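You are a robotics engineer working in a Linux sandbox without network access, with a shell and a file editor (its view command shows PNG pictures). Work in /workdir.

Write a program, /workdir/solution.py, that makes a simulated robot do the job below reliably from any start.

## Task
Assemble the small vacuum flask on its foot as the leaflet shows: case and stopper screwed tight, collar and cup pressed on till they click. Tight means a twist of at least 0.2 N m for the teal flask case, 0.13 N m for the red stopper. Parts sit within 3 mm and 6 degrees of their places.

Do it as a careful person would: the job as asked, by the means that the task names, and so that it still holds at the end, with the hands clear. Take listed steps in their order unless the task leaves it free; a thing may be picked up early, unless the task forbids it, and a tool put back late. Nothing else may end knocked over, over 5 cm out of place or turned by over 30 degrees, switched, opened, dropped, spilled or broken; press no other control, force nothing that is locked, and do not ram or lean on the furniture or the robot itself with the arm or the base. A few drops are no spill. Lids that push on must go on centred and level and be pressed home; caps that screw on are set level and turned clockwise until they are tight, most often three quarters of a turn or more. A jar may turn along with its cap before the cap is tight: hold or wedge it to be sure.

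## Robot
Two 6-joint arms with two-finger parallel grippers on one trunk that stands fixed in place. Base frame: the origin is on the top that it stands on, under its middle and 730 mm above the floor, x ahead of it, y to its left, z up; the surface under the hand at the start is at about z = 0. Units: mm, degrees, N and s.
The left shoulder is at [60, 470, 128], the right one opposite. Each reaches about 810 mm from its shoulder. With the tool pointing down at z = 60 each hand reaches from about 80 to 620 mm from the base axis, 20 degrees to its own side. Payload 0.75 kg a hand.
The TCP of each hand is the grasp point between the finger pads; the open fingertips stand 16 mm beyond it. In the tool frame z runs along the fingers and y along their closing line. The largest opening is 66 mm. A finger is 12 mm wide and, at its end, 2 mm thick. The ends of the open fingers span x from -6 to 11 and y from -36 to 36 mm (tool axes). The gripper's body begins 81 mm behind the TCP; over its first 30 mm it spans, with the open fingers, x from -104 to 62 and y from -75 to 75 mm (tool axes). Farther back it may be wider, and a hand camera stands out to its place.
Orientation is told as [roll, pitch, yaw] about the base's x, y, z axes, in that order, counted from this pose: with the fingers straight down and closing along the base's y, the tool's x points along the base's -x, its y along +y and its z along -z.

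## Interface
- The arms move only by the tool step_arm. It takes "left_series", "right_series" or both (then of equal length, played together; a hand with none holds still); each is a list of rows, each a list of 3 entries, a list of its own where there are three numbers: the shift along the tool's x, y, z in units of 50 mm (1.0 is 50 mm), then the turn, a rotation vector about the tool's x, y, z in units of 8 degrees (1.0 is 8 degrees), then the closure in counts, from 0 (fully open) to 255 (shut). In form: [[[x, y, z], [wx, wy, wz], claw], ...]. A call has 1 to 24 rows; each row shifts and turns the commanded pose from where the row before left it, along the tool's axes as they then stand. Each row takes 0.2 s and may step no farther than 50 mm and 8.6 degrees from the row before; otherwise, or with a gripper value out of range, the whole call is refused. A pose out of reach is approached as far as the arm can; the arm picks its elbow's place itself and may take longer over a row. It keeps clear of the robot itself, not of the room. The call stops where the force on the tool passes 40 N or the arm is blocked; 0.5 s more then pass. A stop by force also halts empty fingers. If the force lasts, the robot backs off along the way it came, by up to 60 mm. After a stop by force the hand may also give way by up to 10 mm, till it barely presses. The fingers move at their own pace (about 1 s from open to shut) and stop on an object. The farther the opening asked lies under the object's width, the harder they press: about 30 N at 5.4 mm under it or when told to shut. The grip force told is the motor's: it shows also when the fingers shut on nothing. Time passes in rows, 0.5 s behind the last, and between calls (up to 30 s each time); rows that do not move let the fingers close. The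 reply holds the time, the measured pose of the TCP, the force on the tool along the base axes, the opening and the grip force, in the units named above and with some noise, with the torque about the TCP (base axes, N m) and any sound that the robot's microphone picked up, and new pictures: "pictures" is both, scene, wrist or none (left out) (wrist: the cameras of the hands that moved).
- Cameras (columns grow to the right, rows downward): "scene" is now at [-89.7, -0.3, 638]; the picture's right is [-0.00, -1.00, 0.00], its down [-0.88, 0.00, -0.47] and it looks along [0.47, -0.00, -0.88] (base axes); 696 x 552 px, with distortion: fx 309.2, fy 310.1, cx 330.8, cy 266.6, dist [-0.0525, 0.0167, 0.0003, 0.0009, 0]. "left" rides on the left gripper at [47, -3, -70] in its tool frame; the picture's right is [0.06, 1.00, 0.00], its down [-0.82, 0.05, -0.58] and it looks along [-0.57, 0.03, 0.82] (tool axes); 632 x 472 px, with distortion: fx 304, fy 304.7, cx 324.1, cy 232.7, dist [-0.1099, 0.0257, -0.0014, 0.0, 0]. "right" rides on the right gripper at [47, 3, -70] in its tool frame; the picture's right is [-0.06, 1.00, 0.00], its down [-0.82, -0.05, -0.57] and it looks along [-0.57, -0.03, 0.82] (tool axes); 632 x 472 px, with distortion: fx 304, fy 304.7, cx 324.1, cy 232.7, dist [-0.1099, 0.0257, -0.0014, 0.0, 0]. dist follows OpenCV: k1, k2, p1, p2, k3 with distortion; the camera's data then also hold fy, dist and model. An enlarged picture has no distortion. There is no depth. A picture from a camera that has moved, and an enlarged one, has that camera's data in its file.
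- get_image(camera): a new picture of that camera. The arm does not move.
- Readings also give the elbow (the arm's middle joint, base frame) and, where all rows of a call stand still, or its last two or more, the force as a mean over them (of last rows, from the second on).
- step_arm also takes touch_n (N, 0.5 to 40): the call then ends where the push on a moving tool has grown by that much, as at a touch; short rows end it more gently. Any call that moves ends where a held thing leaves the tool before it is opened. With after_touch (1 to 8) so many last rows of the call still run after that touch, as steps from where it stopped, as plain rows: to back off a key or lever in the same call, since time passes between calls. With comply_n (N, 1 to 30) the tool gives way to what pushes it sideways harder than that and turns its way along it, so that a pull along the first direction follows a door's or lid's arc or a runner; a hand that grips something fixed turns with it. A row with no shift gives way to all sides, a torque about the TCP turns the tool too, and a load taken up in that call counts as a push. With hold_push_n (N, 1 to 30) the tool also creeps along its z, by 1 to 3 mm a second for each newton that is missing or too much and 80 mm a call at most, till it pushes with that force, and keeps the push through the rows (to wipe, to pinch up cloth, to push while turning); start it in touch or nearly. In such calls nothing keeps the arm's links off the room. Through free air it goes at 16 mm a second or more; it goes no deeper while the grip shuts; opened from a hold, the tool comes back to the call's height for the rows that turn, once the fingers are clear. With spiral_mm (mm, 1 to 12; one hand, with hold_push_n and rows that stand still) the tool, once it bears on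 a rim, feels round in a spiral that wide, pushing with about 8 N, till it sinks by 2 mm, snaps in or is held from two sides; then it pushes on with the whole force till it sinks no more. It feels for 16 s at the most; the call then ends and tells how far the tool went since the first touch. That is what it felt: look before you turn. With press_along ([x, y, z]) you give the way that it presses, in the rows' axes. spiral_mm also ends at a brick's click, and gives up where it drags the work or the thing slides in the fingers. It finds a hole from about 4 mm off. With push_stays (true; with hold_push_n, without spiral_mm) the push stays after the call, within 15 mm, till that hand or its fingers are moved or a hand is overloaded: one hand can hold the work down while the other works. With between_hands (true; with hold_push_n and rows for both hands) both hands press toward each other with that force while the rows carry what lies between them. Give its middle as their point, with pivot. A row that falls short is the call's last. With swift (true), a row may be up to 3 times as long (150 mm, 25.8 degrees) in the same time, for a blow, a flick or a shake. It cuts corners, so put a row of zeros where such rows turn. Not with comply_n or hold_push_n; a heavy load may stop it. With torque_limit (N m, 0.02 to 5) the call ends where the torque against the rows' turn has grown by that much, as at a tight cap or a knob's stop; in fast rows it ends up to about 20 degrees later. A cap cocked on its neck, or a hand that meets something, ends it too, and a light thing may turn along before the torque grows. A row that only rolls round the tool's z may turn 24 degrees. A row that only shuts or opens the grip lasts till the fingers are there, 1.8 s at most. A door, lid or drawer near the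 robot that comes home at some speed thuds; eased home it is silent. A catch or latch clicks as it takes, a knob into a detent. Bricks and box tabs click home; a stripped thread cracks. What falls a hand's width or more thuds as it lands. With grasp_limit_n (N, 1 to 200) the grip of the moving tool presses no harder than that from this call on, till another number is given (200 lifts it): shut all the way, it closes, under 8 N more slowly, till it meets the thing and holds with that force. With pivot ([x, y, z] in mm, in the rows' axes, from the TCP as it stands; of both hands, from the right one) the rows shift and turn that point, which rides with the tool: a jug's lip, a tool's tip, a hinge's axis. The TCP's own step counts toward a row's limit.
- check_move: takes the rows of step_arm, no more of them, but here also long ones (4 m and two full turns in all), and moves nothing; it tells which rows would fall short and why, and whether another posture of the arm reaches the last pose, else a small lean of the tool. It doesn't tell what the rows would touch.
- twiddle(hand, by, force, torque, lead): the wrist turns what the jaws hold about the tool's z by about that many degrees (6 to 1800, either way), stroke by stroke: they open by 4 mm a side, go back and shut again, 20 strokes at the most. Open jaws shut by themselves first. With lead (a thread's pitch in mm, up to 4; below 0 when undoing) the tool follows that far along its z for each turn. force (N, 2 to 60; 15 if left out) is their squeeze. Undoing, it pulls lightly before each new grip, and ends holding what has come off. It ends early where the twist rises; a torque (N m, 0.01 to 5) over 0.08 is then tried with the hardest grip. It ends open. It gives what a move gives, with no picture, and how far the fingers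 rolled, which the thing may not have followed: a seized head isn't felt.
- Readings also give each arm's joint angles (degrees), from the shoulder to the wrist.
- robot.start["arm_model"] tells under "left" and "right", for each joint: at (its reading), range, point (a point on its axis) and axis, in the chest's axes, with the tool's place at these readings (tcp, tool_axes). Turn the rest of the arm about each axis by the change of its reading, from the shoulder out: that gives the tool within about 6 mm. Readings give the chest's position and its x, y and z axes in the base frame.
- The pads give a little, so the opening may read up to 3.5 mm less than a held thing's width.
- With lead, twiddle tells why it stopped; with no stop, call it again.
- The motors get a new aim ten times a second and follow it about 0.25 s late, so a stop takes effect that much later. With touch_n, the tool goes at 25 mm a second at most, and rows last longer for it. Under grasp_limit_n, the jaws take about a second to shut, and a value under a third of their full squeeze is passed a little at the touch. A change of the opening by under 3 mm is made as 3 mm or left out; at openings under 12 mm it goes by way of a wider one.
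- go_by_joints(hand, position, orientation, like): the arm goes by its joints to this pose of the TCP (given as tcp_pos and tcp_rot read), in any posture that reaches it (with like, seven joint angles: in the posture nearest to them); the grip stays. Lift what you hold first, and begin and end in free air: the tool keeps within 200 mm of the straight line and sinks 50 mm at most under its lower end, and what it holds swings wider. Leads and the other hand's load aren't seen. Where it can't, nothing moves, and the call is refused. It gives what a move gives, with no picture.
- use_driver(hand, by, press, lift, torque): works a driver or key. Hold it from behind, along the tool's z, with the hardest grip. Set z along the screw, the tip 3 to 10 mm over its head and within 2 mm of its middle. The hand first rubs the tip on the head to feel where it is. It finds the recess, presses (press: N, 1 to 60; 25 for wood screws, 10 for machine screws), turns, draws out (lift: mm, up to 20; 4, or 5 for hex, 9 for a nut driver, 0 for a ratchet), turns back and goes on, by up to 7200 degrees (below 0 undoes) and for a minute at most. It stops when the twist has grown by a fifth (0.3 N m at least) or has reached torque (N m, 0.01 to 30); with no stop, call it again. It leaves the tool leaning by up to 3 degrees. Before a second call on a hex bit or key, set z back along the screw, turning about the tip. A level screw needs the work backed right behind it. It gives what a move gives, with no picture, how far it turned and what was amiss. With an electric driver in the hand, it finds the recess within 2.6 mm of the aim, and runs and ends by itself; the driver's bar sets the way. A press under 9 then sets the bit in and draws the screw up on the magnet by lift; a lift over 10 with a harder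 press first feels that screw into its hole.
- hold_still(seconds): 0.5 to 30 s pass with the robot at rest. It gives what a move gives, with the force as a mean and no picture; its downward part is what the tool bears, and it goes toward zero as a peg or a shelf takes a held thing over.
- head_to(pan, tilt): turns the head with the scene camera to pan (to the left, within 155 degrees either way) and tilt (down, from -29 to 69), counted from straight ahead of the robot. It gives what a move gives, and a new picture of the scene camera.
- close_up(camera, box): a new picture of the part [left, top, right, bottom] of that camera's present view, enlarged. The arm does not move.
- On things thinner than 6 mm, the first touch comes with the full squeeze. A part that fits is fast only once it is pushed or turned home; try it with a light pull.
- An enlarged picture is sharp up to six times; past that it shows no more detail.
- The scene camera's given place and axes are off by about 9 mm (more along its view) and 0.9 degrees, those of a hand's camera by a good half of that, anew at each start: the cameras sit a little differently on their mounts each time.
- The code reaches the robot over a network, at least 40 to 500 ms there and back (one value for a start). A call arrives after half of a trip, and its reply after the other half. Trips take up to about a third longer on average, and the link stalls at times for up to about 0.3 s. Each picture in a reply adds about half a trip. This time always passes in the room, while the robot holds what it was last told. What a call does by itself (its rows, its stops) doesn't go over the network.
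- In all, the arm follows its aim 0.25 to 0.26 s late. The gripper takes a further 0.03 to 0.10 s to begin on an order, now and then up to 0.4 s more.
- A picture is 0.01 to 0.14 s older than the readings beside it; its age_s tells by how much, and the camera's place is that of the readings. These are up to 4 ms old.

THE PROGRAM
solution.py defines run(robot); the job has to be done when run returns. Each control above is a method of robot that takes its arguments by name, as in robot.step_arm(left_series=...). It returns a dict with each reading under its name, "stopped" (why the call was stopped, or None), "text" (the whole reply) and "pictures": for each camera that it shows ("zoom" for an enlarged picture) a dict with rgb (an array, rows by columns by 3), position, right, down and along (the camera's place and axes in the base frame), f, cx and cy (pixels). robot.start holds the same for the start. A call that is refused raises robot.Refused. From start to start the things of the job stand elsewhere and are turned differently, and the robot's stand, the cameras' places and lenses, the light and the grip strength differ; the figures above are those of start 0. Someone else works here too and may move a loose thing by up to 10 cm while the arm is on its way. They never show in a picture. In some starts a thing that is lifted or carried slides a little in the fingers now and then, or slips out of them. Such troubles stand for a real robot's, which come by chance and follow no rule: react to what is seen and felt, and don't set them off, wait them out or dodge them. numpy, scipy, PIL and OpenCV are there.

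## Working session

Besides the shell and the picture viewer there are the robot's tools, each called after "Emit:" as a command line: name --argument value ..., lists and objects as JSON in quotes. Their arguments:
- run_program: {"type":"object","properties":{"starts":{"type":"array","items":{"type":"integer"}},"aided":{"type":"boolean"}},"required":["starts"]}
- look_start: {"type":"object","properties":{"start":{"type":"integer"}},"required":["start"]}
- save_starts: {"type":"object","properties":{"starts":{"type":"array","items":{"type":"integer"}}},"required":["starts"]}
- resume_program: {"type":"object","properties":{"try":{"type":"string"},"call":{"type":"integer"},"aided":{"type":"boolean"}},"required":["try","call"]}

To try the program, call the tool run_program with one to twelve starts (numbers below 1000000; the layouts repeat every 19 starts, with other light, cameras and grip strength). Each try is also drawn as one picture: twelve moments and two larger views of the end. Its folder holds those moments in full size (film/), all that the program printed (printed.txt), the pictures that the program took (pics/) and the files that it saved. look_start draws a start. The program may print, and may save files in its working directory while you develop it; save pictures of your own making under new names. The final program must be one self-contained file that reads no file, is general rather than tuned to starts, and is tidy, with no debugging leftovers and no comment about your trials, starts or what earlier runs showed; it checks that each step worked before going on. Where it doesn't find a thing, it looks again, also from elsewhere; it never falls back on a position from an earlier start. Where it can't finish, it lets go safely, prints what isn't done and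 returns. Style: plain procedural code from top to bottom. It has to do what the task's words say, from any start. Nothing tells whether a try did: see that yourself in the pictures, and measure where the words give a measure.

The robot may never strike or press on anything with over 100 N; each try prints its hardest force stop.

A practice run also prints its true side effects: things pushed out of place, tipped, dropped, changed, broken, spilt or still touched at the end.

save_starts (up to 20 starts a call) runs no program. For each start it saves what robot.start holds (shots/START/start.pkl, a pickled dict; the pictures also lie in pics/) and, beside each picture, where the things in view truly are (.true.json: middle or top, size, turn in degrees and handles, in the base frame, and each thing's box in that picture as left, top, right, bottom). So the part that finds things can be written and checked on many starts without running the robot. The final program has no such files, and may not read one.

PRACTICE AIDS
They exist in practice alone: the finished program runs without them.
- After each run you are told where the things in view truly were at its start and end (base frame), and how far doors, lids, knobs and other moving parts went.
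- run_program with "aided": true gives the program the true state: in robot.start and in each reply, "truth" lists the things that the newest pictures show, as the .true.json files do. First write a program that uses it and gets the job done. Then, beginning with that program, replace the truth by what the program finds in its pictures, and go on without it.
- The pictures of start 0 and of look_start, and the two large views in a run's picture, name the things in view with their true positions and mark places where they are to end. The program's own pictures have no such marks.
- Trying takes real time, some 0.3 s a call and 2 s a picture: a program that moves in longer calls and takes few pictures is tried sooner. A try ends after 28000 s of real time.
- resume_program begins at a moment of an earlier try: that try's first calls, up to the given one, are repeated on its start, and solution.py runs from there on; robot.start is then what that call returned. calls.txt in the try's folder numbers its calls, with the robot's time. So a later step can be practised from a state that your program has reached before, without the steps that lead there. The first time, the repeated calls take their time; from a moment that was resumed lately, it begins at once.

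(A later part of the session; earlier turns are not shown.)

View /tmp/a.png

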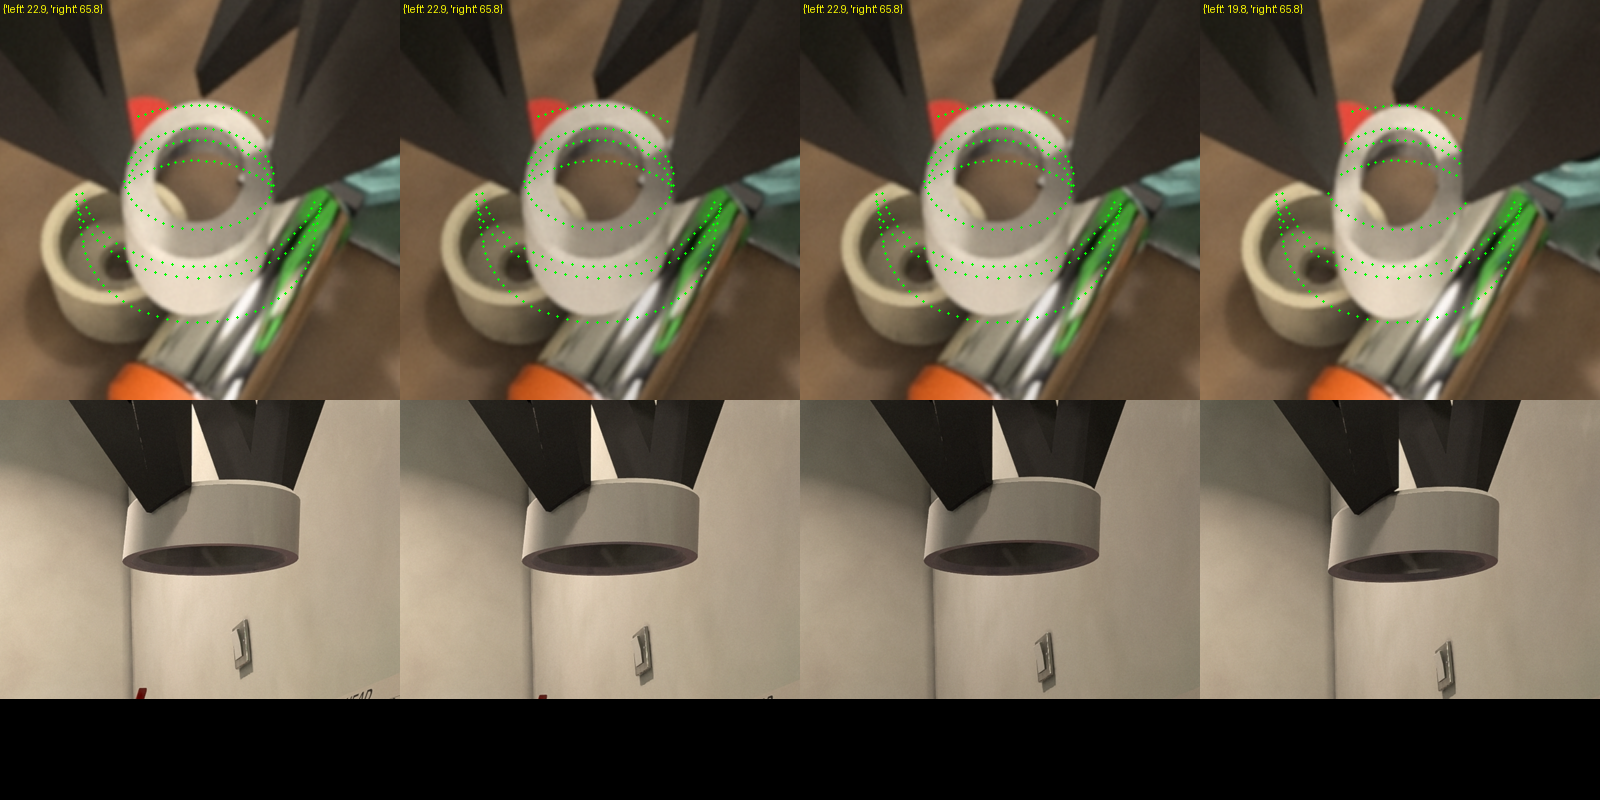

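```bash
cd /workdir && ls && wc -l src/*.py && cat src/10_geometry.py src/20_estimate.py
```

```text
__pycache__
build.sh
core.py
dev
devtools.py
fing.py
lib0.py
meas.py
mkstate.py
mont.py
pics
plate.py
runs
shots
solution.py
src
start0
sysid.py
sysid2.py
  171 src/10_geometry.py
  131 src/20_estimate.py
  278 src/30_outline.py
  170 src/40_find.py
  136 src/50_motion.py
  228 src/60_plan.py
  119 src/70_look.py
   74 src/80_steps.py
 1307 total
"""Assemble the small vacuum flask on its foot.

Everything is measured by matching the outlines of known shapes to the edges in the
pictures. One Kalman filter holds the poses of the parts, the places of the cameras and
the errors of both arms, so every picture also refines the calibration.

Units are mm and degrees. A pose is a 4 x 4 matrix in the base frame. A part's own frame
has its origin in the middle of its lower end and z along its axis, as it sits in the flask.
"""
import warnings
from copy import copy, deepcopy
from functools import lru_cache
from itertools import product
from types import SimpleNamespace

import cv2
import numpy as np
from numpy.linalg import inv, norm
from scipy.spatial.transform import Rotation

HANDS = ("left", "right")
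PARTS = ("cushion", "liner", "ring", "seal", "case", "collar", "stopper", "cup")
SOFT = ("cushion", "seal")

# Sections (radius, height) of the round things, counter-clockwise.
PROFILE = {
    "foot": [(0, 5), (33.5, 5), (33.5, 17.2), (24.95, 17.2), (24.95, 26.6), (21.85, 26.6),
             (20.6, 25.3), (20.6, 16.5), (0, 16.5)],
    "stand": [(0, 0), (31, 0), (31, 42), (24.5, 42), (24.5, 15), (0, 15)],
    "cushion": [(6.9, 0), (18.5, 0), (20, 1.5), (20, 18), (19, 19), (11, 19), (6.9, 15)],
    "liner": [(0, 0), (2.3, 0), (5, 6), (5.8, 13.5), (17, 13.5), (21.3, 16.5), (23.5, 22),
              (23.5, 117), (22, 120.3), (15.6, 128), (14.6, 130.5), (14.6, 151), (12, 151),
              (12, 130), (0, 130)],
    "ring": [(21, 0), (25.5, 0), (25.5, 9), (23, 13), (15.55, 13), (15.55, 5.1)],
    "seal": [(15.7, 0), (19, 0), (19, 10), (18, 11), (11.5, 11), (11.5, 8.3), (15.7, 8.3)],
    "case": [(27, 0), (29.5, 0), (29.5, 147), (26, 147), (26, 157), (22.45, 157),
             (22.45, 176), (17, 176), (17, 157), (27, 144)],
    "collar": [(12.9, 0), (16.05, 0), (16.05, 11), (23, 11), (24.5, 21), (14.9, 21),
               (12.9, 19)],
    "stopper": [(0, 0), (12, 0), (12, 13), (18.5, 13), (18.5, 28), (17.5, 29), (0, 29)],
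    "cup": [(27, 0), (29.5, 0), (29.5, 40.7), (24, 58), (0, 58), (0, 55), (22, 55),
            (27, 40.7)],
}
RADIUS = {name: max(r for r, z in section) for name, section in PROFILE.items()}
HEIGHT = {name: max(z for r, z in section) for name, section in PROFILE.items()}

# The plate under the foot and its four clamps, as (low corner, high corner).
PLATE = np.array([[(-50, -55, 0), (50, 55, 5)],
                  [(33.2, -12, 5), (44, 12, 14.2)], [(-44, -12, 5), (-33.2, 12, 14.2)],
                  [(-12, 33.2, 5), (12, 44, 14.2)], [(-12, -44, 5), (12, -33.2, 14.2)]])


# ---------------------------------------------------------------- poses

def frame(place=(0, 0, 0), turn=(0, 0, 0)):
    """The pose with this position and rotation vector."""
    pose = np.eye(4)
    pose[:3, :3] = cv2.Rodrigues(np.radians(np.array(turn, float)))[0]
    pose[:3, 3] = place
    return pose


def nudged(pose, step):
    """The pose after a shift and a turn along its own axes."""
    return pose @ frame(step[:3], step[3:])


def gap(start, end):
    """The shift and turn, along the first pose's axes, that lead to the second."""
    step = inv(start) @ end
    return np.r_[step[:3, 3], Rotation.from_matrix(step[:3, :3]).as_rotvec(degrees=True)]


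def apply(pose, points):
    return np.asarray(points, float) @ pose[:3, :3].T + pose[:3, 3]


def lifted(pose, height):
    return frame((0, 0, height)) @ pose


def angle(a, b):
    return np.degrees(np.arccos(np.clip(np.dot(a, b) / (norm(a) * norm(b)), -1, 1)))


# ---------------------------------------------------------------- the arms

SHOULDER = {"left": np.array([60.0, 470, 128]), "right": np.array([60.0, -470, 128])}
JOINT_SIGN = {"left": np.array([-1, 1, 1, -1, 1, -1]), "right": np.ones(6)}
JOINT_AXIS = np.eye(3)[[2, 1, 1, 0, 1, 0]]
JOINT_STEP = np.array([(0, 0, 0), (0, 0, 0), (59.55, 0, 300), (300, 0, 0), (0, 0, 0), (0, 0, 0)])
# The camera's post with its socket, and the arms' sockets, as (one end, other end, radius).
TRUNK = [((0, 0, 0), (0, 0, 10), 58), ((0, 0, 10), (0, 0, 55), 45),
         ((0, 0, 55), (-120, 0, 450), 24),
         ((60, 470, 0), (60, 470, 15), 115), ((60, -470, 0), (60, -470, 15), 115),
         ((60, 470, 15), (60, 470, 150), 75), ((60, -470, 15), (60, -470, 150), 75)]
FLANGE = frame((199.8, 0, 0), (0, 90, 0))
DOWN = frame(turn=(0, 180, 0))

# A finger's cross-sections (z, least x, most x, thickness), and the gripper's body as boxes.
FINGER = np.array([(16.5, -1, 8.5, 2), (6, -5.5, 10.5, 8), (-12, -12, 13, 16), (-45, -20, 20, 26),
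                   (-81, -25, 25, 32)])
PALM = np.array([[(-35, -75, -111), (35, 75, -81)], [(-104, -35, -140), (0, 35, -92)],
                 [(-40, -35, -200), (40, 35, -111)], [(35, -25, -105), (62, 25, -65)]])

# The joint ranges in use: they keep the elbows off the trunk and the room beside the table.
JOINT_LOW = np.array([-40, -28, 17, -150, 12, -171])
JOINT_HIGH = np.array([75.5, 66, 170, 150, 122, 171])


def link_poses(hand, joints):
    """The poses of the six joints and of the tool."""
    pose, poses = frame(SHOULDER[hand]), []
    turns = JOINT_SIGN[hand] * joints - [0, 0, 90, 0, 0, 0]
    for step, axis, turn in zip(JOINT_STEP, JOINT_AXIS, turns):
        pose = pose @ frame(step, axis * turn)
        poses.append(pose)
    return poses + [pose @ FLANGE]


def joints_for(hand, tool):
    """The joint angles that put the tool there; the arm stretches toward what is too far."""
    wrist = tool[:3, 3] - FLANGE[0, 3] * tool[:3, 2] - SHOULDER[hand]
    upper, fore, far = norm(JOINT_STEP[2]), JOINT_STEP[3, 0], norm(wrist)
    at_shoulder, at_elbow = np.degrees(np.arccos(np.clip(
        [(upper ** 2 + far ** 2 - fore ** 2) / (2 * upper * far),
         (upper ** 2 + fore ** 2 - far ** 2) / (2 * upper * fore)], -1, 1)))
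    crank = angle(JOINT_STEP[2], (0, 0, 1))
    waist = np.degrees(np.arctan2(wrist[1], wrist[0]))
    shoulder = angle(wrist, (0, 0, 1)) - at_shoulder - crank
    elbow = 180 - at_elbow + crank
    forearm = frame(turn=(0, 0, waist)) @ frame(turn=(0, shoulder + elbow - 90, 0))
    rest = forearm[:3, :3].T @ tool[:3, :3] @ FLANGE[:3, :3].T
    roll, bend, spin = np.degrees([np.arctan2(rest[1, 0], -rest[2, 0]),
                                   np.arccos(np.clip(rest[0, 0], -1, 1)),
                                   np.arctan2(rest[0, 1], rest[0, 2])])
    return JOINT_SIGN[hand] * np.array([waist, shoulder, elbow, roll, bend, spin])


def joint_loads(hand, joints):
    """The pull of gravity on each joint, in units of roughly the forearm's."""
    poses = link_poses(hand, joints)
    masses = ((2, 0.3, poses[2][:3, 3]), (3, 0.7, poses[3][:3, 3]),
              (6, 0.5, apply(poses[6], (-20, 0, 0))))
    loads = np.zeros(6)
    for j in range(6):
        axis = poses[j][:3, :3] @ JOINT_AXIS[j] * JOINT_SIGN[hand][j]
        arm = sum(mass * (place - poses[j][:3, 3]) for link, mass, place in masses if link > j)
        loads[j] = (axis[1] * arm[0] - axis[0] * arm[1]) / 300
    return loads


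def joint_errors(hand, joints, errors):
    """How far the true joint angles lie from those read: offsets, flex and a local rest."""
    return errors[:6] + errors[6:12] * joint_loads(hand, joints) + errors[12:]


def hand_boxes(opening):
    """The gripper as boxes in the tool frame: eight for the fingers, then its body."""
    fingers = []
    for (far, *_), (near, x0, x1, thick) in zip(FINGER, FINGER[1:]):
        fingers += [[(x0, opening / 2, near), (x1, opening / 2 + thick, far)],
                    [(x0, -opening / 2 - thick, near), (x1, -opening / 2, far)]]
    return np.r_[fingers, PALM]


def leaning(tilt, heading=0):
    """A tool pointing down, then tilted toward the heading; above 0 its camera goes under."""
    return frame(turn=(0, 0, heading)) @ frame(turn=(0, -tilt, 0)) @ DOWN


# ---------------------------------------------------------------- the estimate

ARM_ERRORS = np.r_[np.zeros(6), 0, 0.45, -0.6, 2.5, 2, 0, np.zeros(6)]
ARM_DOUBT = np.r_[2, 2, 2, 4, 2, 2, 0, 0.3, 0.5, 1.2, 1, 0, 0.04, 0.04, 0.05, 0.12, 0.1, 0.1]


def new_job(robot):
    """All that is known: readings, poses with their parents, and their joint covariance."""
    job = SimpleNamespace(robot=robot, slot={}, pose={}, parent={}, tool={}, joints={},
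                          opening={}, aim={}, claw={hand: 0 for hand in HANDS},
                          errors={hand: ARM_ERRORS.copy() for hand in HANDS},
                          lens={}, tiles=[], leaflet=None, done=[])
    size = 0
    for name in HANDS + ("left camera", "right camera", "scene camera", *PROFILE):
        count = len(ARM_ERRORS) if name in HANDS else 6
        job.slot[name] = np.arange(size, size + count)
        size += count
    job.cover = np.zeros((size, size))
    take_readings(job, robot.start)
    for hand in HANDS:
        job.cover[job.slot[hand], job.slot[hand]] = ARM_DOUBT ** 2
        mount = inv(job.tool[hand]) @ camera_pose(robot.start["pictures"][hand])
        put(job, hand + " camera", hand, mount, [4.5, 4.5, 4.5, 0.6, 0.6, 0.6])
        job.aim[hand] = None
    return job


def imagined(job):
    """A copy of what is known, to try something out on."""
    return SimpleNamespace(**{key: value if key in ("robot", "reply", "lens") else deepcopy(value)
                              for key, value in vars(job).items()})


def camera_pose(picture):
    pose = frame(picture["position"])
    axes = np.column_stack([picture["right"], picture["down"], picture["along"]])
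    pose[:3, :3] = Rotation.from_matrix(axes).as_matrix()
    return pose


def take_readings(job, reply):
    """Note where the arms are; their local errors are forgotten as far as they have moved."""
    for hand in HANDS:
        tool = frame(reply[hand + "_tcp_pos"])
        turn = Rotation.from_euler("xyz", reply[hand + "_tcp_rot"], degrees=True)
        tool[:3, :3] = turn.as_matrix() @ DOWN[:3, :3]
        joints = joints_for(hand, tool)
        keep = np.exp(-(norm(joints - job.joints.get(hand, joints)) / 50) ** 1.5)
        local = job.slot[hand][12:]
        job.errors[hand][12:] *= keep
        job.cover[local] *= keep
        job.cover[:, local] *= keep
        job.cover[local, local] += (1 - keep ** 2) * ARM_DOUBT[12:] ** 2
        job.tool[hand], job.joints[hand] = tool, joints
        job.opening[hand] = reply[hand + "_opening"]
    job.reply = reply


def put(job, name, parent, pose, doubt, about=None):
    """Believe that a thing is at this pose on its parent, give or take the doubt."""
    job.pose[name], job.parent[name] = pose, parent
    job.cover[job.slot[name]] = job.cover[:, job.slot[name]] = 0
    loosen(job, name, doubt, about)


def loosen(job, name, doubt, about=None):
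    """Allow for shifts and turns of this size along the thing's axes, or those of `about`."""
    between = np.eye(4) if about is None else inv(job.pose[name]) @ about
    turn, root = between[:3, :3], np.zeros((6, 6))
    root[:3, :3] = root[3:, 3:] = turn
    root[:3, 3:] = np.radians(np.cross(between[:3, 3], turn.T).T)
    job.cover[np.ix_(job.slot[name], job.slot[name])] += root * np.square(doubt) @ root.T


def middle(name, pose):
    return apply(pose, (0, 0, HEIGHT[name] / 2))


def put_on_table(job, name, pose, shift, turn):
    put(job, name, None, pose, [shift, shift, 0.1, 0.1, 0.1, turn], frame(middle(name, pose)))


def tool_at(job, hand, joints, change=0):
    """The true pose of the tool when the joints read so."""
    return link_poses(hand, joints + joint_errors(hand, joints, job.errors[hand] + change))[6]


def reading_for(job, hand, tool):
    """What the joints have to read for the tool to be truly there."""
    joints = joints_for(hand, tool)
    return joints - joint_errors(hand, joints, job.errors[hand])


def where(job, name, change=None):
    """A thing's pose in the base frame, optionally after a change of the estimate."""
    if name is None:
        return np.eye(4)
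    own = np.zeros(len(job.slot[name])) if change is None else change[job.slot[name]]
    if name in HANDS:
        return tool_at(job, name, job.joints[name], own)
    return where(job, job.parent[name], change) @ nudged(job.pose[name], own)


def relation(job, viewer, name):
    """A thing's pose as seen from another, and how that depends on the estimate."""
    pose = inv(where(job, viewer)) @ where(job, name)
    slope = np.zeros((6, len(job.cover)))
    for link in (viewer, name):
        while link is not None:
            for i in job.slot[link]:
                if job.cover[i, i] > 0:
                    change = np.zeros(len(job.cover))
                    change[i] = 0.01
                    moved = inv(where(job, viewer, change)) @ where(job, name, change)
                    slope[:, i] = gap(pose, moved) / 0.01
            link = job.parent.get(link)
    return pose, slope


def absorb(job, fit):
    """Correct the whole estimate by what the match of one outline has shown."""
    gain = job.cover @ fit.slope.T @ inv(fit.before)
    change = gain @ fit.step
    job.cover -= gain @ (fit.before - fit.after) @ gain.T
    job.cover = (job.cover + job.cover.T) / 2
    for hand in HANDS:
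        job.errors[hand] += change[job.slot[hand]]
    for name in job.pose:
        job.pose[name] = nudged(job.pose[name], change[job.slot[name]])
```

```bash
cd /workdir && cat src/30_outline.py src/40_find.py
```

```text
# ---------------------------------------------------------------- outlines

# The edges of an open finger that its camera sees, with y counted from the pad.
FINGER_EDGES = np.array([[(8.5, 0, 16), (-1, -0.1, 15.8)], [(-1, -0.1, 15.8), (-11.7, 2.9, -12.6)],
                         [(8.3, 1.9, 17.2), (10.2, 7.85, 5.8)]])


def behind_round(section, points, eye):
    """Which points a solid of revolution hides from the eye, all in the solid's frame."""
    a = np.array(section, float)
    b = np.roll(a, -1, 0)
    px, py, pz = points.T[:, :, None]
    dx, dy, dz = (eye - points).T[:, :, None]
    flat = a[:, 1] == b[:, 1]
    with np.errstate(all="ignore"):
        t = (a[flat, 1] - pz) / dz
        r = np.hypot(px + t * dx, py + t * dy)
        hidden = ((t > 0) & (t < 1) & ((r - a[flat, 0]) * (r - b[flat, 0]) < 0)).any(1)
        a, b = a[~flat], b[~flat]
        taper = (b[:, 0] - a[:, 0]) / (b[:, 1] - a[:, 1])
        r = a[:, 0] + taper * (pz - a[:, 1])
        square, linear = dx * dx + dy * dy - (taper * dz) ** 2, px * dx + py * dy - r * taper * dz
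        root = np.sqrt(linear ** 2 - square * (px * px + py * py - r * r))
        for t in ((-linear - root) / square, (-linear + root) / square):
            z = pz + t * dz
            hidden |= ((t > 0) & (t < 1) & ((z - a[:, 1]) * (z - b[:, 1]) < 0)).any(1)
    return hidden


def behind_boxes(boxes, points, eye):
    """Which points these boxes hide from the eye."""
    t = (boxes - points[:, None, None]) / (eye - points + 1e-9)[:, None, None]
    enter, leave = t.min(2).max(2), t.max(2).min(2)
    return ((enter < leave) & (leave > 0) & (enter < 1)).any(1)


def round_edges(section, eye, spacing):
    """Points and tangents of the rims and silhouettes of a solid of revolution."""
    a = np.array(section, float)
    run = np.roll(a, -1, 0) - a
    normal = run[:, ::-1] * [1, -1] / norm(run, axis=1)[:, None]
    far, facing = np.hypot(eye[0], eye[1]), np.arctan2(eye[1], eye[0])
    rows = []
    for i, (r, z) in enumerate(a):
        if r > 0:
            turn = np.linspace(0, 2 * np.pi, int(2 * np.pi * r / spacing) + 4, endpoint=False)
            below, above = [n[0] * (far * np.cos(turn - facing) - r) + n[1] * (eye[2] - z) > 0
                            for n in (normal[i - 1], normal[i])]
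            sharp = normal[i - 1] @ normal[i] < 0.75
            out = normal[i - 1] + normal[i]
            rows += [(t, r, 0, z, 0, 1, 0, out[0], 0, out[1])
                     for t in turn[(below != above) | (below & sharp)]]
        if normal[i, 0] > 0.05:
            reach = r - normal[i, 1] * (eye[2] - z) / normal[i, 0]
            if abs(reach) < far:
                count = max(1, int(norm(run[i]) / spacing))
                rows += [(facing + side * np.arccos(reach / far), r + u * run[i, 0], 0,
                          z + u * run[i, 1], run[i, 0], 0, run[i, 1], normal[i, 0], 0, normal[i, 1])
                         for side in (-1, 1) for u in (np.arange(count) + 0.5) / count]
    rows = np.array(rows)
    turn = Rotation.from_rotvec(rows[:, :1] * [0, 0, 1])
    points, tangents, outward = (turn.apply(rows[:, k:k + 3]) for k in (1, 4, 7))
    seen = ~behind_round(section, points + 0.15 * outward, eye)
    return points[seen], tangents[seen] / norm(tangents[seen], axis=1)[:, None]


def straight_edges(lines, spacing):
    points, tangents = [], []
    for start, end in lines:
        count = int(norm(end - start) / spacing)
        points += [start + (end - start) * (k + 1) / (count + 1) for k in range(count)]
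        tangents += [(end - start) / norm(end - start)] * count
    return np.array(points), np.array(tangents)


def foot_edges(eye):
    """The level edges of the plate, its clamps and the foot's eight flats, and the boss."""
    corners = np.pi / 8 + np.pi / 4 * np.arange(8)
    loops = [np.c_[35.72 * np.cos(corners), 35.72 * np.sin(corners), np.full(8, z)] for z in (5, 17.3)]
    loops += [np.array([(x0, y0, z), (x1, y0, z), (x1, y1, z), (x0, y1, z)])
              for (x0, y0, low), (x1, y1, high) in PLATE for z in (low, high)]
    points, tangents = straight_edges(
        [line for loop in loops for line in zip(loop, np.roll(loop, -1, 0))], 3)
    sight = (eye - points) / norm(eye - points, axis=1)[:, None]
    seen = ~behind_boxes(PLATE, points + 0.1 * sight, eye)
    seen &= ~behind_round(PROFILE["foot"], points + 0.8 * sight, eye)
    rims, along = round_edges(PROFILE["foot"], eye, 3)
    boss = rims[:, 2] > 26
    return np.r_[points[seen], rims[boss]], np.r_[tangents[seen], along[boss]]


def visible_edges(job, viewer, name, poses=None):
    """The edges of a thing, in its frame, that nothing known hides from a camera."""
    poses = poses or {other: where(job, other) for other in (*HANDS, *job.pose)}
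    eye = (inv(poses[name]) @ poses[viewer])[:3, 3]
    if name in HANDS:
        finger = FINGER_EDGES + [0, job.opening[name] / 2, 0]
        return straight_edges(np.r_[finger, finger * [1, -1, 1]], 0.7)
    if name == "foot":
        points, tangents = foot_edges(eye)
    else:
        points, tangents = round_edges(PROFILE[name], eye, 1.5 if HEIGHT[name] < 100 else 2.5)
    seen = np.ones(len(points), bool)
    for other in poses:
        into = inv(poses[other])
        there, origin = apply(into @ poses[name], points), (into @ poses[viewer])[:3, 3]
        if other in HANDS:
            boxes = hand_boxes(job.opening[other])
            seen &= ~behind_boxes(boxes[:8] if viewer.startswith(other) else boxes, there, origin)
        elif other in PROFILE and other != name:
            seen &= ~behind_round(PROFILE[other], there + 0.3 * (origin - there) / norm(eye), origin)
    return points[seen], tangents[seen]


# ---------------------------------------------------------------- matching outlines to pictures

# The share of an outline that has to meet edges; the liner's mirror shows fewer of its own.
LEAST_SHARE = {"liner": 0.35}


def prepared(picture, viewer):
    """A picture with what the matching needs: even noise, and edge directions."""
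    smooth = cv2.GaussianBlur(16 * np.sqrt(picture["rgb"].astype(np.float32) + 8), (0, 0), 1)
    across, down = (cv2.Sobel(smooth, cv2.CV_32F, *order) / 8 for order in ((1, 0), (0, 1)))
    doubled = np.dstack([(across ** 2 - down ** 2).sum(2), (2 * across * down).sum(2)])
    power = norm(doubled, axis=2)
    grain = max(0.5, np.sqrt(np.median(power)))
    ridges = cv2.GaussianBlur(doubled / (power + 12 * grain ** 2)[..., None], (0, 0), 1.5)
    return dict(picture, viewer=viewer, size=np.array(power.shape[::-1]), smooth=smooth,
                ridges=ridges, grain=grain)


def project(picture, points):
    """The pixels of points that are given in the camera's frame."""
    depth = np.maximum(points[..., 2], 1e-3)
    x, y = points[..., 0] / depth, points[..., 1] / depth
    k1, k2, p1, p2 = picture.get("dist", np.zeros(4))[:4]
    r2 = np.minimum(x * x + y * y, 3)
    swell = 1 + k1 * r2 + k2 * r2 * r2
    x, y = (x * swell + 2 * p1 * x * y + p2 * (r2 + 2 * x * x),
            y * swell + 2 * p2 * x * y + p1 * (r2 + 2 * y * y))
    return np.stack([picture["cx"] + picture["f"] * x,
                     picture["cy"] + picture.get("fy", picture["f"]) * y], -1)


def in_picture(picture, pose, points, margin=5):
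    local = apply(pose, points)
    pixels = project(picture, local)
    inside = (pixels > margin) & (pixels < picture["size"] - margin)
    return inside.all(-1) & (local[..., 2] > 0.5 * norm(local, axis=-1))


def drawn(picture, pose, points, tangents):
    """Pixels and normals of an outline, and how the pixels follow a step of its pose."""
    pixels = project(picture, apply(pose, points))
    by_shift = np.stack([project(picture, apply(pose, points + 0.01 * axis)) - pixels
                         for axis in np.eye(3)], -1) / 0.01
    along = (by_shift @ tangents[..., None])[..., 0]
    normals = along[:, ::-1] * [1, -1] / (norm(along, axis=1)[:, None] + 1e-9)
    by_turn = np.radians(np.cross(points[:, None], by_shift))
    return pixels, normals, np.concatenate([by_shift, by_turn], -1)


def nearest_edges(picture, pixels, normals, reach):
    """How far along each normal the likeliest edge lies, and whether there is one."""
    steps = np.arange(-reach - 2, reach + 3)
    section = 0
    for beside in (-2, 0, 2):
        at = (pixels + beside * normals[:, ::-1] * [1, -1])[:, None]
        at = (at + steps[:, None] * normals[:, None]).astype(np.float32)
        section = section + cv2.remap(picture["smooth"], at, None, cv2.INTER_LINEAR,
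                                      borderMode=cv2.BORDER_REPLICATE) / 3
    rise = norm(section[:, 2:] - section[:, :-2], axis=2) / 2 / picture["grain"]
    inner, steps = rise[:, 1:-1], steps[2:-2]
    peak = (inner >= rise[:, :-2]) & (inner > rise[:, 2:]) & (inner > 1.8)
    worth = peak * np.log1p(inner) * np.exp(-(steps / reach) ** 2)
    best, row = worth.argmax(1), np.arange(len(pixels))
    left, top, right = rise[row, best], rise[row, best + 1], rise[row, best + 2]
    fine = np.clip(0.5 * (left - right) / (left - 2 * top + right - 1e-9), -0.5, 0.5)
    return steps[best] + fine, worth[row, best] > 0


def rough_step(picture, pose, points, tangents, cover):
    """Search the whole range of likely poses for the one whose outline meets most edges."""
    pixels, normals, slope = drawn(picture, pose, points, tangents)
    size, axes = np.linalg.eigh(cover)
    root = axes * np.sqrt(size)
    slide = slope.mean(0) @ root
    warp = (normals[:, None] @ (slope @ root - slide))[:, 0]
    _, spread, ways = np.linalg.svd(warp / np.sqrt(len(points)), full_matrices=False)
    grids = [np.arange(-n, n + 1) * 2.5 / s for s in spread[:2] for n in [min(7, int(s * 1.2 + 0.5))]]
    drift = slide @ slide.T + np.eye(2)
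    reach = int(min(110, 3.5 * np.sqrt(drift.diagonal().max())))
    shifts = np.mgrid[-reach:reach + 1, -reach:reach + 1][::-1].transpose(1, 2, 0)
    unlikely = (shifts @ inv(drift) * shifts).sum(-1)
    first, second = np.pad(picture["ridges"].transpose(2, 0, 1), [(0, 0)] + [(reach, reach)] * 2)
    every = slice(None, None, max(1, len(points) // 120))
    best = -np.inf, pixels
    for amounts in product(*grids):
        trial = nudged(pose, root @ (amounts @ ways[:2]))
        moved, normals, _ = drawn(picture, trial, points, tangents)
        moved += pixels.mean(0) - moved.mean(0)
        corners = np.clip(moved[every].round(), 0, picture["size"] - 1)
        score = np.zeros(unlikely.shape, np.float32)
        for (u, v), (a, b) in zip(corners.astype(int), normals[every].tolist()):
            window = slice(v, v + 2 * reach + 1), slice(u, u + 2 * reach + 1)
            score += (a * a - b * b) * first[window] + 2 * a * b * second[window]
        score = score / len(corners) - 0.004 * (unlikely + np.dot(amounts, amounts))
        if score.max() > best[0]:
            best = score.max(), moved + shifts.reshape(-1, 2)[score.argmax()]
    step = np.zeros(6)
    for _ in range(3):
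        pixels, _, slope = drawn(picture, nudged(pose, step), points, tangents)
        slope = slope.reshape(-1, 6)
        wanted = slope.T @ ((best[1] - pixels).ravel() + slope @ step)
        step = np.linalg.solve(slope.T @ slope + 4 * len(points) * inv(cover) / 10, wanted)
    return step


def match(job, picture, name):
    """Fit a thing's outline to a picture. Gives the share of it that met edges, among others."""
    viewer = picture["viewer"]
    pose, slope = relation(job, viewer, name)
    sight = inv(pose)[:3, 3]
    shape_doubt = np.diag([0.1, 0.1, 0.1, 0.05, 0.05, 0.05]) ** 2
    size_doubt = 0.7 if name in SOFT and job.parent[name] in HANDS else 0.1
    shape_doubt[:3, :3] += np.outer(sight, sight) * (size_doubt / RADIUS.get(name, 20)) ** 2
    before = slope @ job.cover @ slope.T + shape_doubt
    fit = SimpleNamespace(slope=slope, before=before, after=before, step=np.zeros(6),
                          share=0.0, count=0, surprise=0.0, pose=where(job, name))
    poses = {other: where(job, other) for other in (*HANDS, *job.pose)}
    for reach in (None, 4, 3, 3, 2, 2):
        if reach in (None, 4):
            poses[name] = poses[viewer] @ nudged(pose, fit.step)
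            points, tangents = visible_edges(job, viewer, name, poses)
            inside = in_picture(picture, nudged(pose, fit.step), points)
            points, tangents = points[inside], tangents[inside]
            if len(points) < 20:
                return fit
        if reach is None:
            fit.step = rough_step(picture, pose, points, tangents, before)
            continue
        pixels, normals, by_step = drawn(picture, nudged(pose, fit.step), points, tangents)
        rows = (normals[:, None] @ by_step)[:, 0]
        offset, found = nearest_edges(picture, pixels, normals, reach)
        offset += rows @ fit.step
        for _ in range(4):
            miss = offset - rows @ fit.step
            weight = found / (1 + (miss / (0.25 * reach)) ** 2) * 100 / len(points)
            fit.after = inv(rows.T @ (rows * weight[:, None]) + inv(before))
            fit.step = fit.after @ rows.T @ (weight * offset)
    fit.share, fit.count = np.mean(found & (abs(miss) < 1)), len(points)
    fit.surprise = np.sqrt(fit.step @ inv(before) @ fit.step)
    fit.pose = poses[viewer] @ nudged(pose, fit.step)
    return fit


def measure(job, picture, name):
    """Match a thing and, where the match is good and believable, take it into the estimate."""
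    fit = match(job, picture, name)
    good = fit.share >= LEAST_SHARE.get(name, 0.5) and fit.surprise < 6
    if good:
        absorb(job, fit)
    return good


def track(job, picture, name, doubt, about=None):
    """Measure a thing that may have shifted by this much, if a shift explains the picture better."""
    trial = imagined(job)
    loosen(trial, name, doubt, about)
    if match(trial, picture, name).share > match(job, picture, name).share + 0.05:
        if not measure(trial, picture, name):
            return False
        vars(job).update(vars(trial))
        return True
    return measure(job, picture, name)


# ---------------------------------------------------------------- finding things on the table

# Colours as ranges of log(red / green), log(blue / green) and log(green), less the table's.
COLOUR = {
    "case": [(-2, -0.25), (-1, 1), (-1, 2)],
    "foot": [(-2, -0.25), (-1, 1), (-1, 2)],
    "stand": [(-0.25, -0.05), (-0.2, 0.16), (-1.5, 1)],
    "cup": [(-0.27, -0.04), (-0.3, 0.35), (-0.7, 2)],
    "liner": [(-2, -0.06), (-1, 1), (-2, 2)],
    "collar": [(-0.27, -0.04), (-0.3, 0.3), (-0.3, 2)],
    "seal": [(-0.27, -0.05), (0.07, 0.4), (-0.2, 2)],
    "cushion": [(-0.3, -0.06), (0.05, 0.4), (-3, -0.05)],
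    "ring": [(0.15, 3), (-3, -0.15), (-2, 2)],
    "stopper": [(0.2, 3), (-0.15, 1), (-2, 2)],
}
WORK_AREA = np.array([(-70, -560), (560, 560)])

# The leaflet's sloping face, from the middle of its lower edge.
LEAFLET = np.array([(0, -210, 0), (0, 210, 0), (96, 210, 265), (96, -210, 265)])


def table_grid(spacing):
    (x0, y0), (x1, y1) = WORK_AREA
    return np.mgrid[x0:x1:spacing, y0:y1:spacing, 0:1].reshape(3, -1).T.astype(float)


def sample(job, picture, values, points):
    """A map's values where these points of the room lie in the picture, 0.4 outside it."""
    local = apply(inv(where(job, picture["viewer"])), points)
    pixels = project(picture, local).reshape(-1, 2).round().astype(int)
    kept = np.clip(pixels, 0, np.array(values.shape[1::-1]) - 1)
    found = values[kept[:, 1], kept[:, 0]].astype(np.float32)
    found[(kept != pixels).any(1)] = 0.4
    return found.reshape(points.shape[:-1] + values.shape[2:])


def tints(job, picture):
    """Each pixel's colour relative to the table's."""
    red, green, blue = np.log(cv2.GaussianBlur(picture["rgb"], (0, 0), 1) + np.float32(6)).T
    tint = np.array([red - green, blue - green, green]).T
    spots = table_grid(15)
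    spots = spots[in_picture(picture, inv(where(job, picture["viewer"])), spots)]
    table = sample(job, picture, tint, spots)
    return tint - np.median(table[table[:, 0] >= np.median(table[:, 0])], axis=0)


def solid_points(name):
    """Points spread through a round thing's material."""
    section = np.array(PROFILE[name], np.float32)
    step = max(2, HEIGHT[name] / 16)
    inside = [(r, z) for r in np.arange(1, RADIUS[name] * (0.8 if name == "liner" else 1), 1.5)
              for z in np.arange(step / 2, HEIGHT[name], step)
              if cv2.pointPolygonTest(section, (r, z), False) > 0]
    r, z = np.array(inside)[np.linspace(0, len(inside) - 1, 90).astype(int)].T
    turn = 2.4 * np.arange(len(r))
    return np.c_[r * np.cos(turn), r * np.sin(turn), z]


def hull_points(name):
    turn = np.linspace(0, 2 * np.pi, 16, endpoint=False)
    return np.array([(r * np.cos(t), r * np.sin(t), z) for r, z in PROFILE[name] for t in turn])


def blot(job, picture, mask, points):
    """Mark the convex area that these points of the room cover in the picture."""
    local = apply(inv(where(job, picture["viewer"])), points)
    local = local[local[:, 2] > 0.3 * norm(local, axis=1)]
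    if len(local) > 2:
        cv2.fillConvexPoly(mask, cv2.convexHull(project(picture, local).astype(np.int32)), 1)


def find_leaflet(job, picture, tint):
    """The leaflet's lower edge is where the wood ends along a line of its length."""
    pale = tint[..., 0] < -0.08
    along = np.linspace(-205, 205, 21)
    inside = np.array([(x, y, 0) for x in (4, 12) for y in along])
    outside = np.array([(-5, y, 0) for y in along] + [(5, y, 0) for y in (-230, -220, 220, 230)])
    places = np.mgrid[330:640:3, -300:300:10, 0:1].reshape(3, -1).T
    best = 0.4, None
    for turn in np.arange(-12, 13, 1.5):
        pose = frame(turn=(0, 0, turn))
        within, around = (sample(job, picture, pale, places[:, None] + apply(pose, points)).mean(1)
                          for points in (inside, outside))
        if (within - around).max() > best[0]:
            best = (within - around).max(), frame(places[(within - around).argmax()]) @ pose
    return best[1]


def resting_poses(name, fallen):
    """How a thing is laid out, or else each other way in which it can rest; centred on 0."""
    usual = 90 if name in ("liner", "case") else 0
    hull = cv2.convexHull(np.float32(PROFILE[name] + [(-r, z) for r, z in PROFILE[name]]))[:, 0]
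    poses = []
    for start, end in zip(hull, np.roll(hull, -1, 0)):
        tilt = np.degrees(np.arctan2(end[1] - start[1], end[0] - start[0]))
        if tilt >= 0 and norm(end - start) > 12 and (abs(tilt - usual) > 1) == fallen:
            pose = frame(turn=(0, tilt, 0)) @ frame((0, 0, -HEIGHT[name] / 2))
            poses.append(lifted(pose, -apply(pose, (start[0], 0, start[1]))[2]))
    return [np.eye(4)] if name == "foot" else poses


def likely_poses(job, picture, coloured, name, rest):
    """The few poses in which a thing best fills a patch of its colour."""
    inside = apply(rest, solid_points(name))
    hull = apply(rest, hull_points(name))
    ways = np.array([(np.cos(t), np.sin(t), 0) for t in np.arange(20) * np.pi / 10])
    high = hull[:, 2].max()
    outside = hull[(hull @ ways.T).argmax(0)] * [1, 1, 0] + ways * (high / 2 + 4) + [0, 0, high / 2]
    places = table_grid(4)
    near = inside[norm(inside[:, :2], axis=1).argsort()[:40:4]]
    places = places[sample(job, picture, coloured, places[:, None] + near).mean(1) > 0.45]
    scored = []
    for turn in [0] if abs(rest[2, 2]) > 0.99 else range(0, 360, 10):
        pose = frame(turn=(0, 0, turn))
        within, around = (sample(job, picture, coloured, places[:, None] + apply(pose, points)).mean(1)
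                          for points in (inside, outside))
        score = within - 0.5 * around
        scored += [(score[i], frame(places[i]) @ pose @ rest) for i in score.argsort()[-60:]]
    chosen = []
    for score, pose in sorted(scored, key=lambda entry: -entry[0]):
        if score > 0.4 and len(chosen) < 5 and not any(
                norm(middle(name, pose) - middle(name, other)) < 20
                and angle(pose[:3, 2], other[:3, 2]) < 25 for _, other in chosen):
            chosen.append((score, pose))
    return chosen


def find(job, picture, tint, taken, name, fallen):
    """Search a whole picture for a thing by colour and outline, and note where it is."""
    low, high = np.array(COLOUR[name]).T
    coloured = np.where(taken, np.float32(0.3), ((tint > low) & (tint < high)).all(-1))
    best = 0, None
    for rest in resting_poses(name, fallen):
        for score, pose in likely_poses(job, picture, coloured, name, rest):
            trial = imagined(job)
            put_on_table(trial, name, pose, 6, 1 if name == "foot" else 5)
            fit = match(trial, picture, name)
            if fit.share > LEAST_SHARE.get(name, 0.55) and fit.share + score > best[0]:
                absorb(trial, fit)
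                best = fit.share + score, trial
    if best[1] is not None:
        vars(job).update(vars(best[1]))
    return best[1] is not None


def search(job, picture, names):
    """Find these things in a picture, the large ones first. Gives those that were not found."""
    tint = tints(job, picture)
    taken = np.zeros(tint.shape[:2], np.uint8)
    if job.leaflet is None:
        job.leaflet = find_leaflet(job, picture, tint)
    if job.leaflet is not None:
        blot(job, picture, taken, apply(job.leaflet, LEAFLET))
    for start, end, radius in TRUNK:
        blot(job, picture, taken, np.array([
            np.add(point, (radius * np.cos(t), radius * np.sin(t), 0))
            for point in (start, end) for t in range(19)]))
    missing = []
    for name in sorted(COLOUR, key=lambda name: name in names):
        if name in names and not (find(job, picture, tint, taken, name, False)
                                  or name in PARTS and find(job, picture, tint, taken, name, True)):
            missing.append(name)
        elif name in job.pose:
            shape = hull_points(name)
            if name == "foot":
                shape = np.r_[shape, list(product(*PLATE[0].T))]
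            blot(job, picture, taken, apply(where(job, name), shape))
    return missing
```

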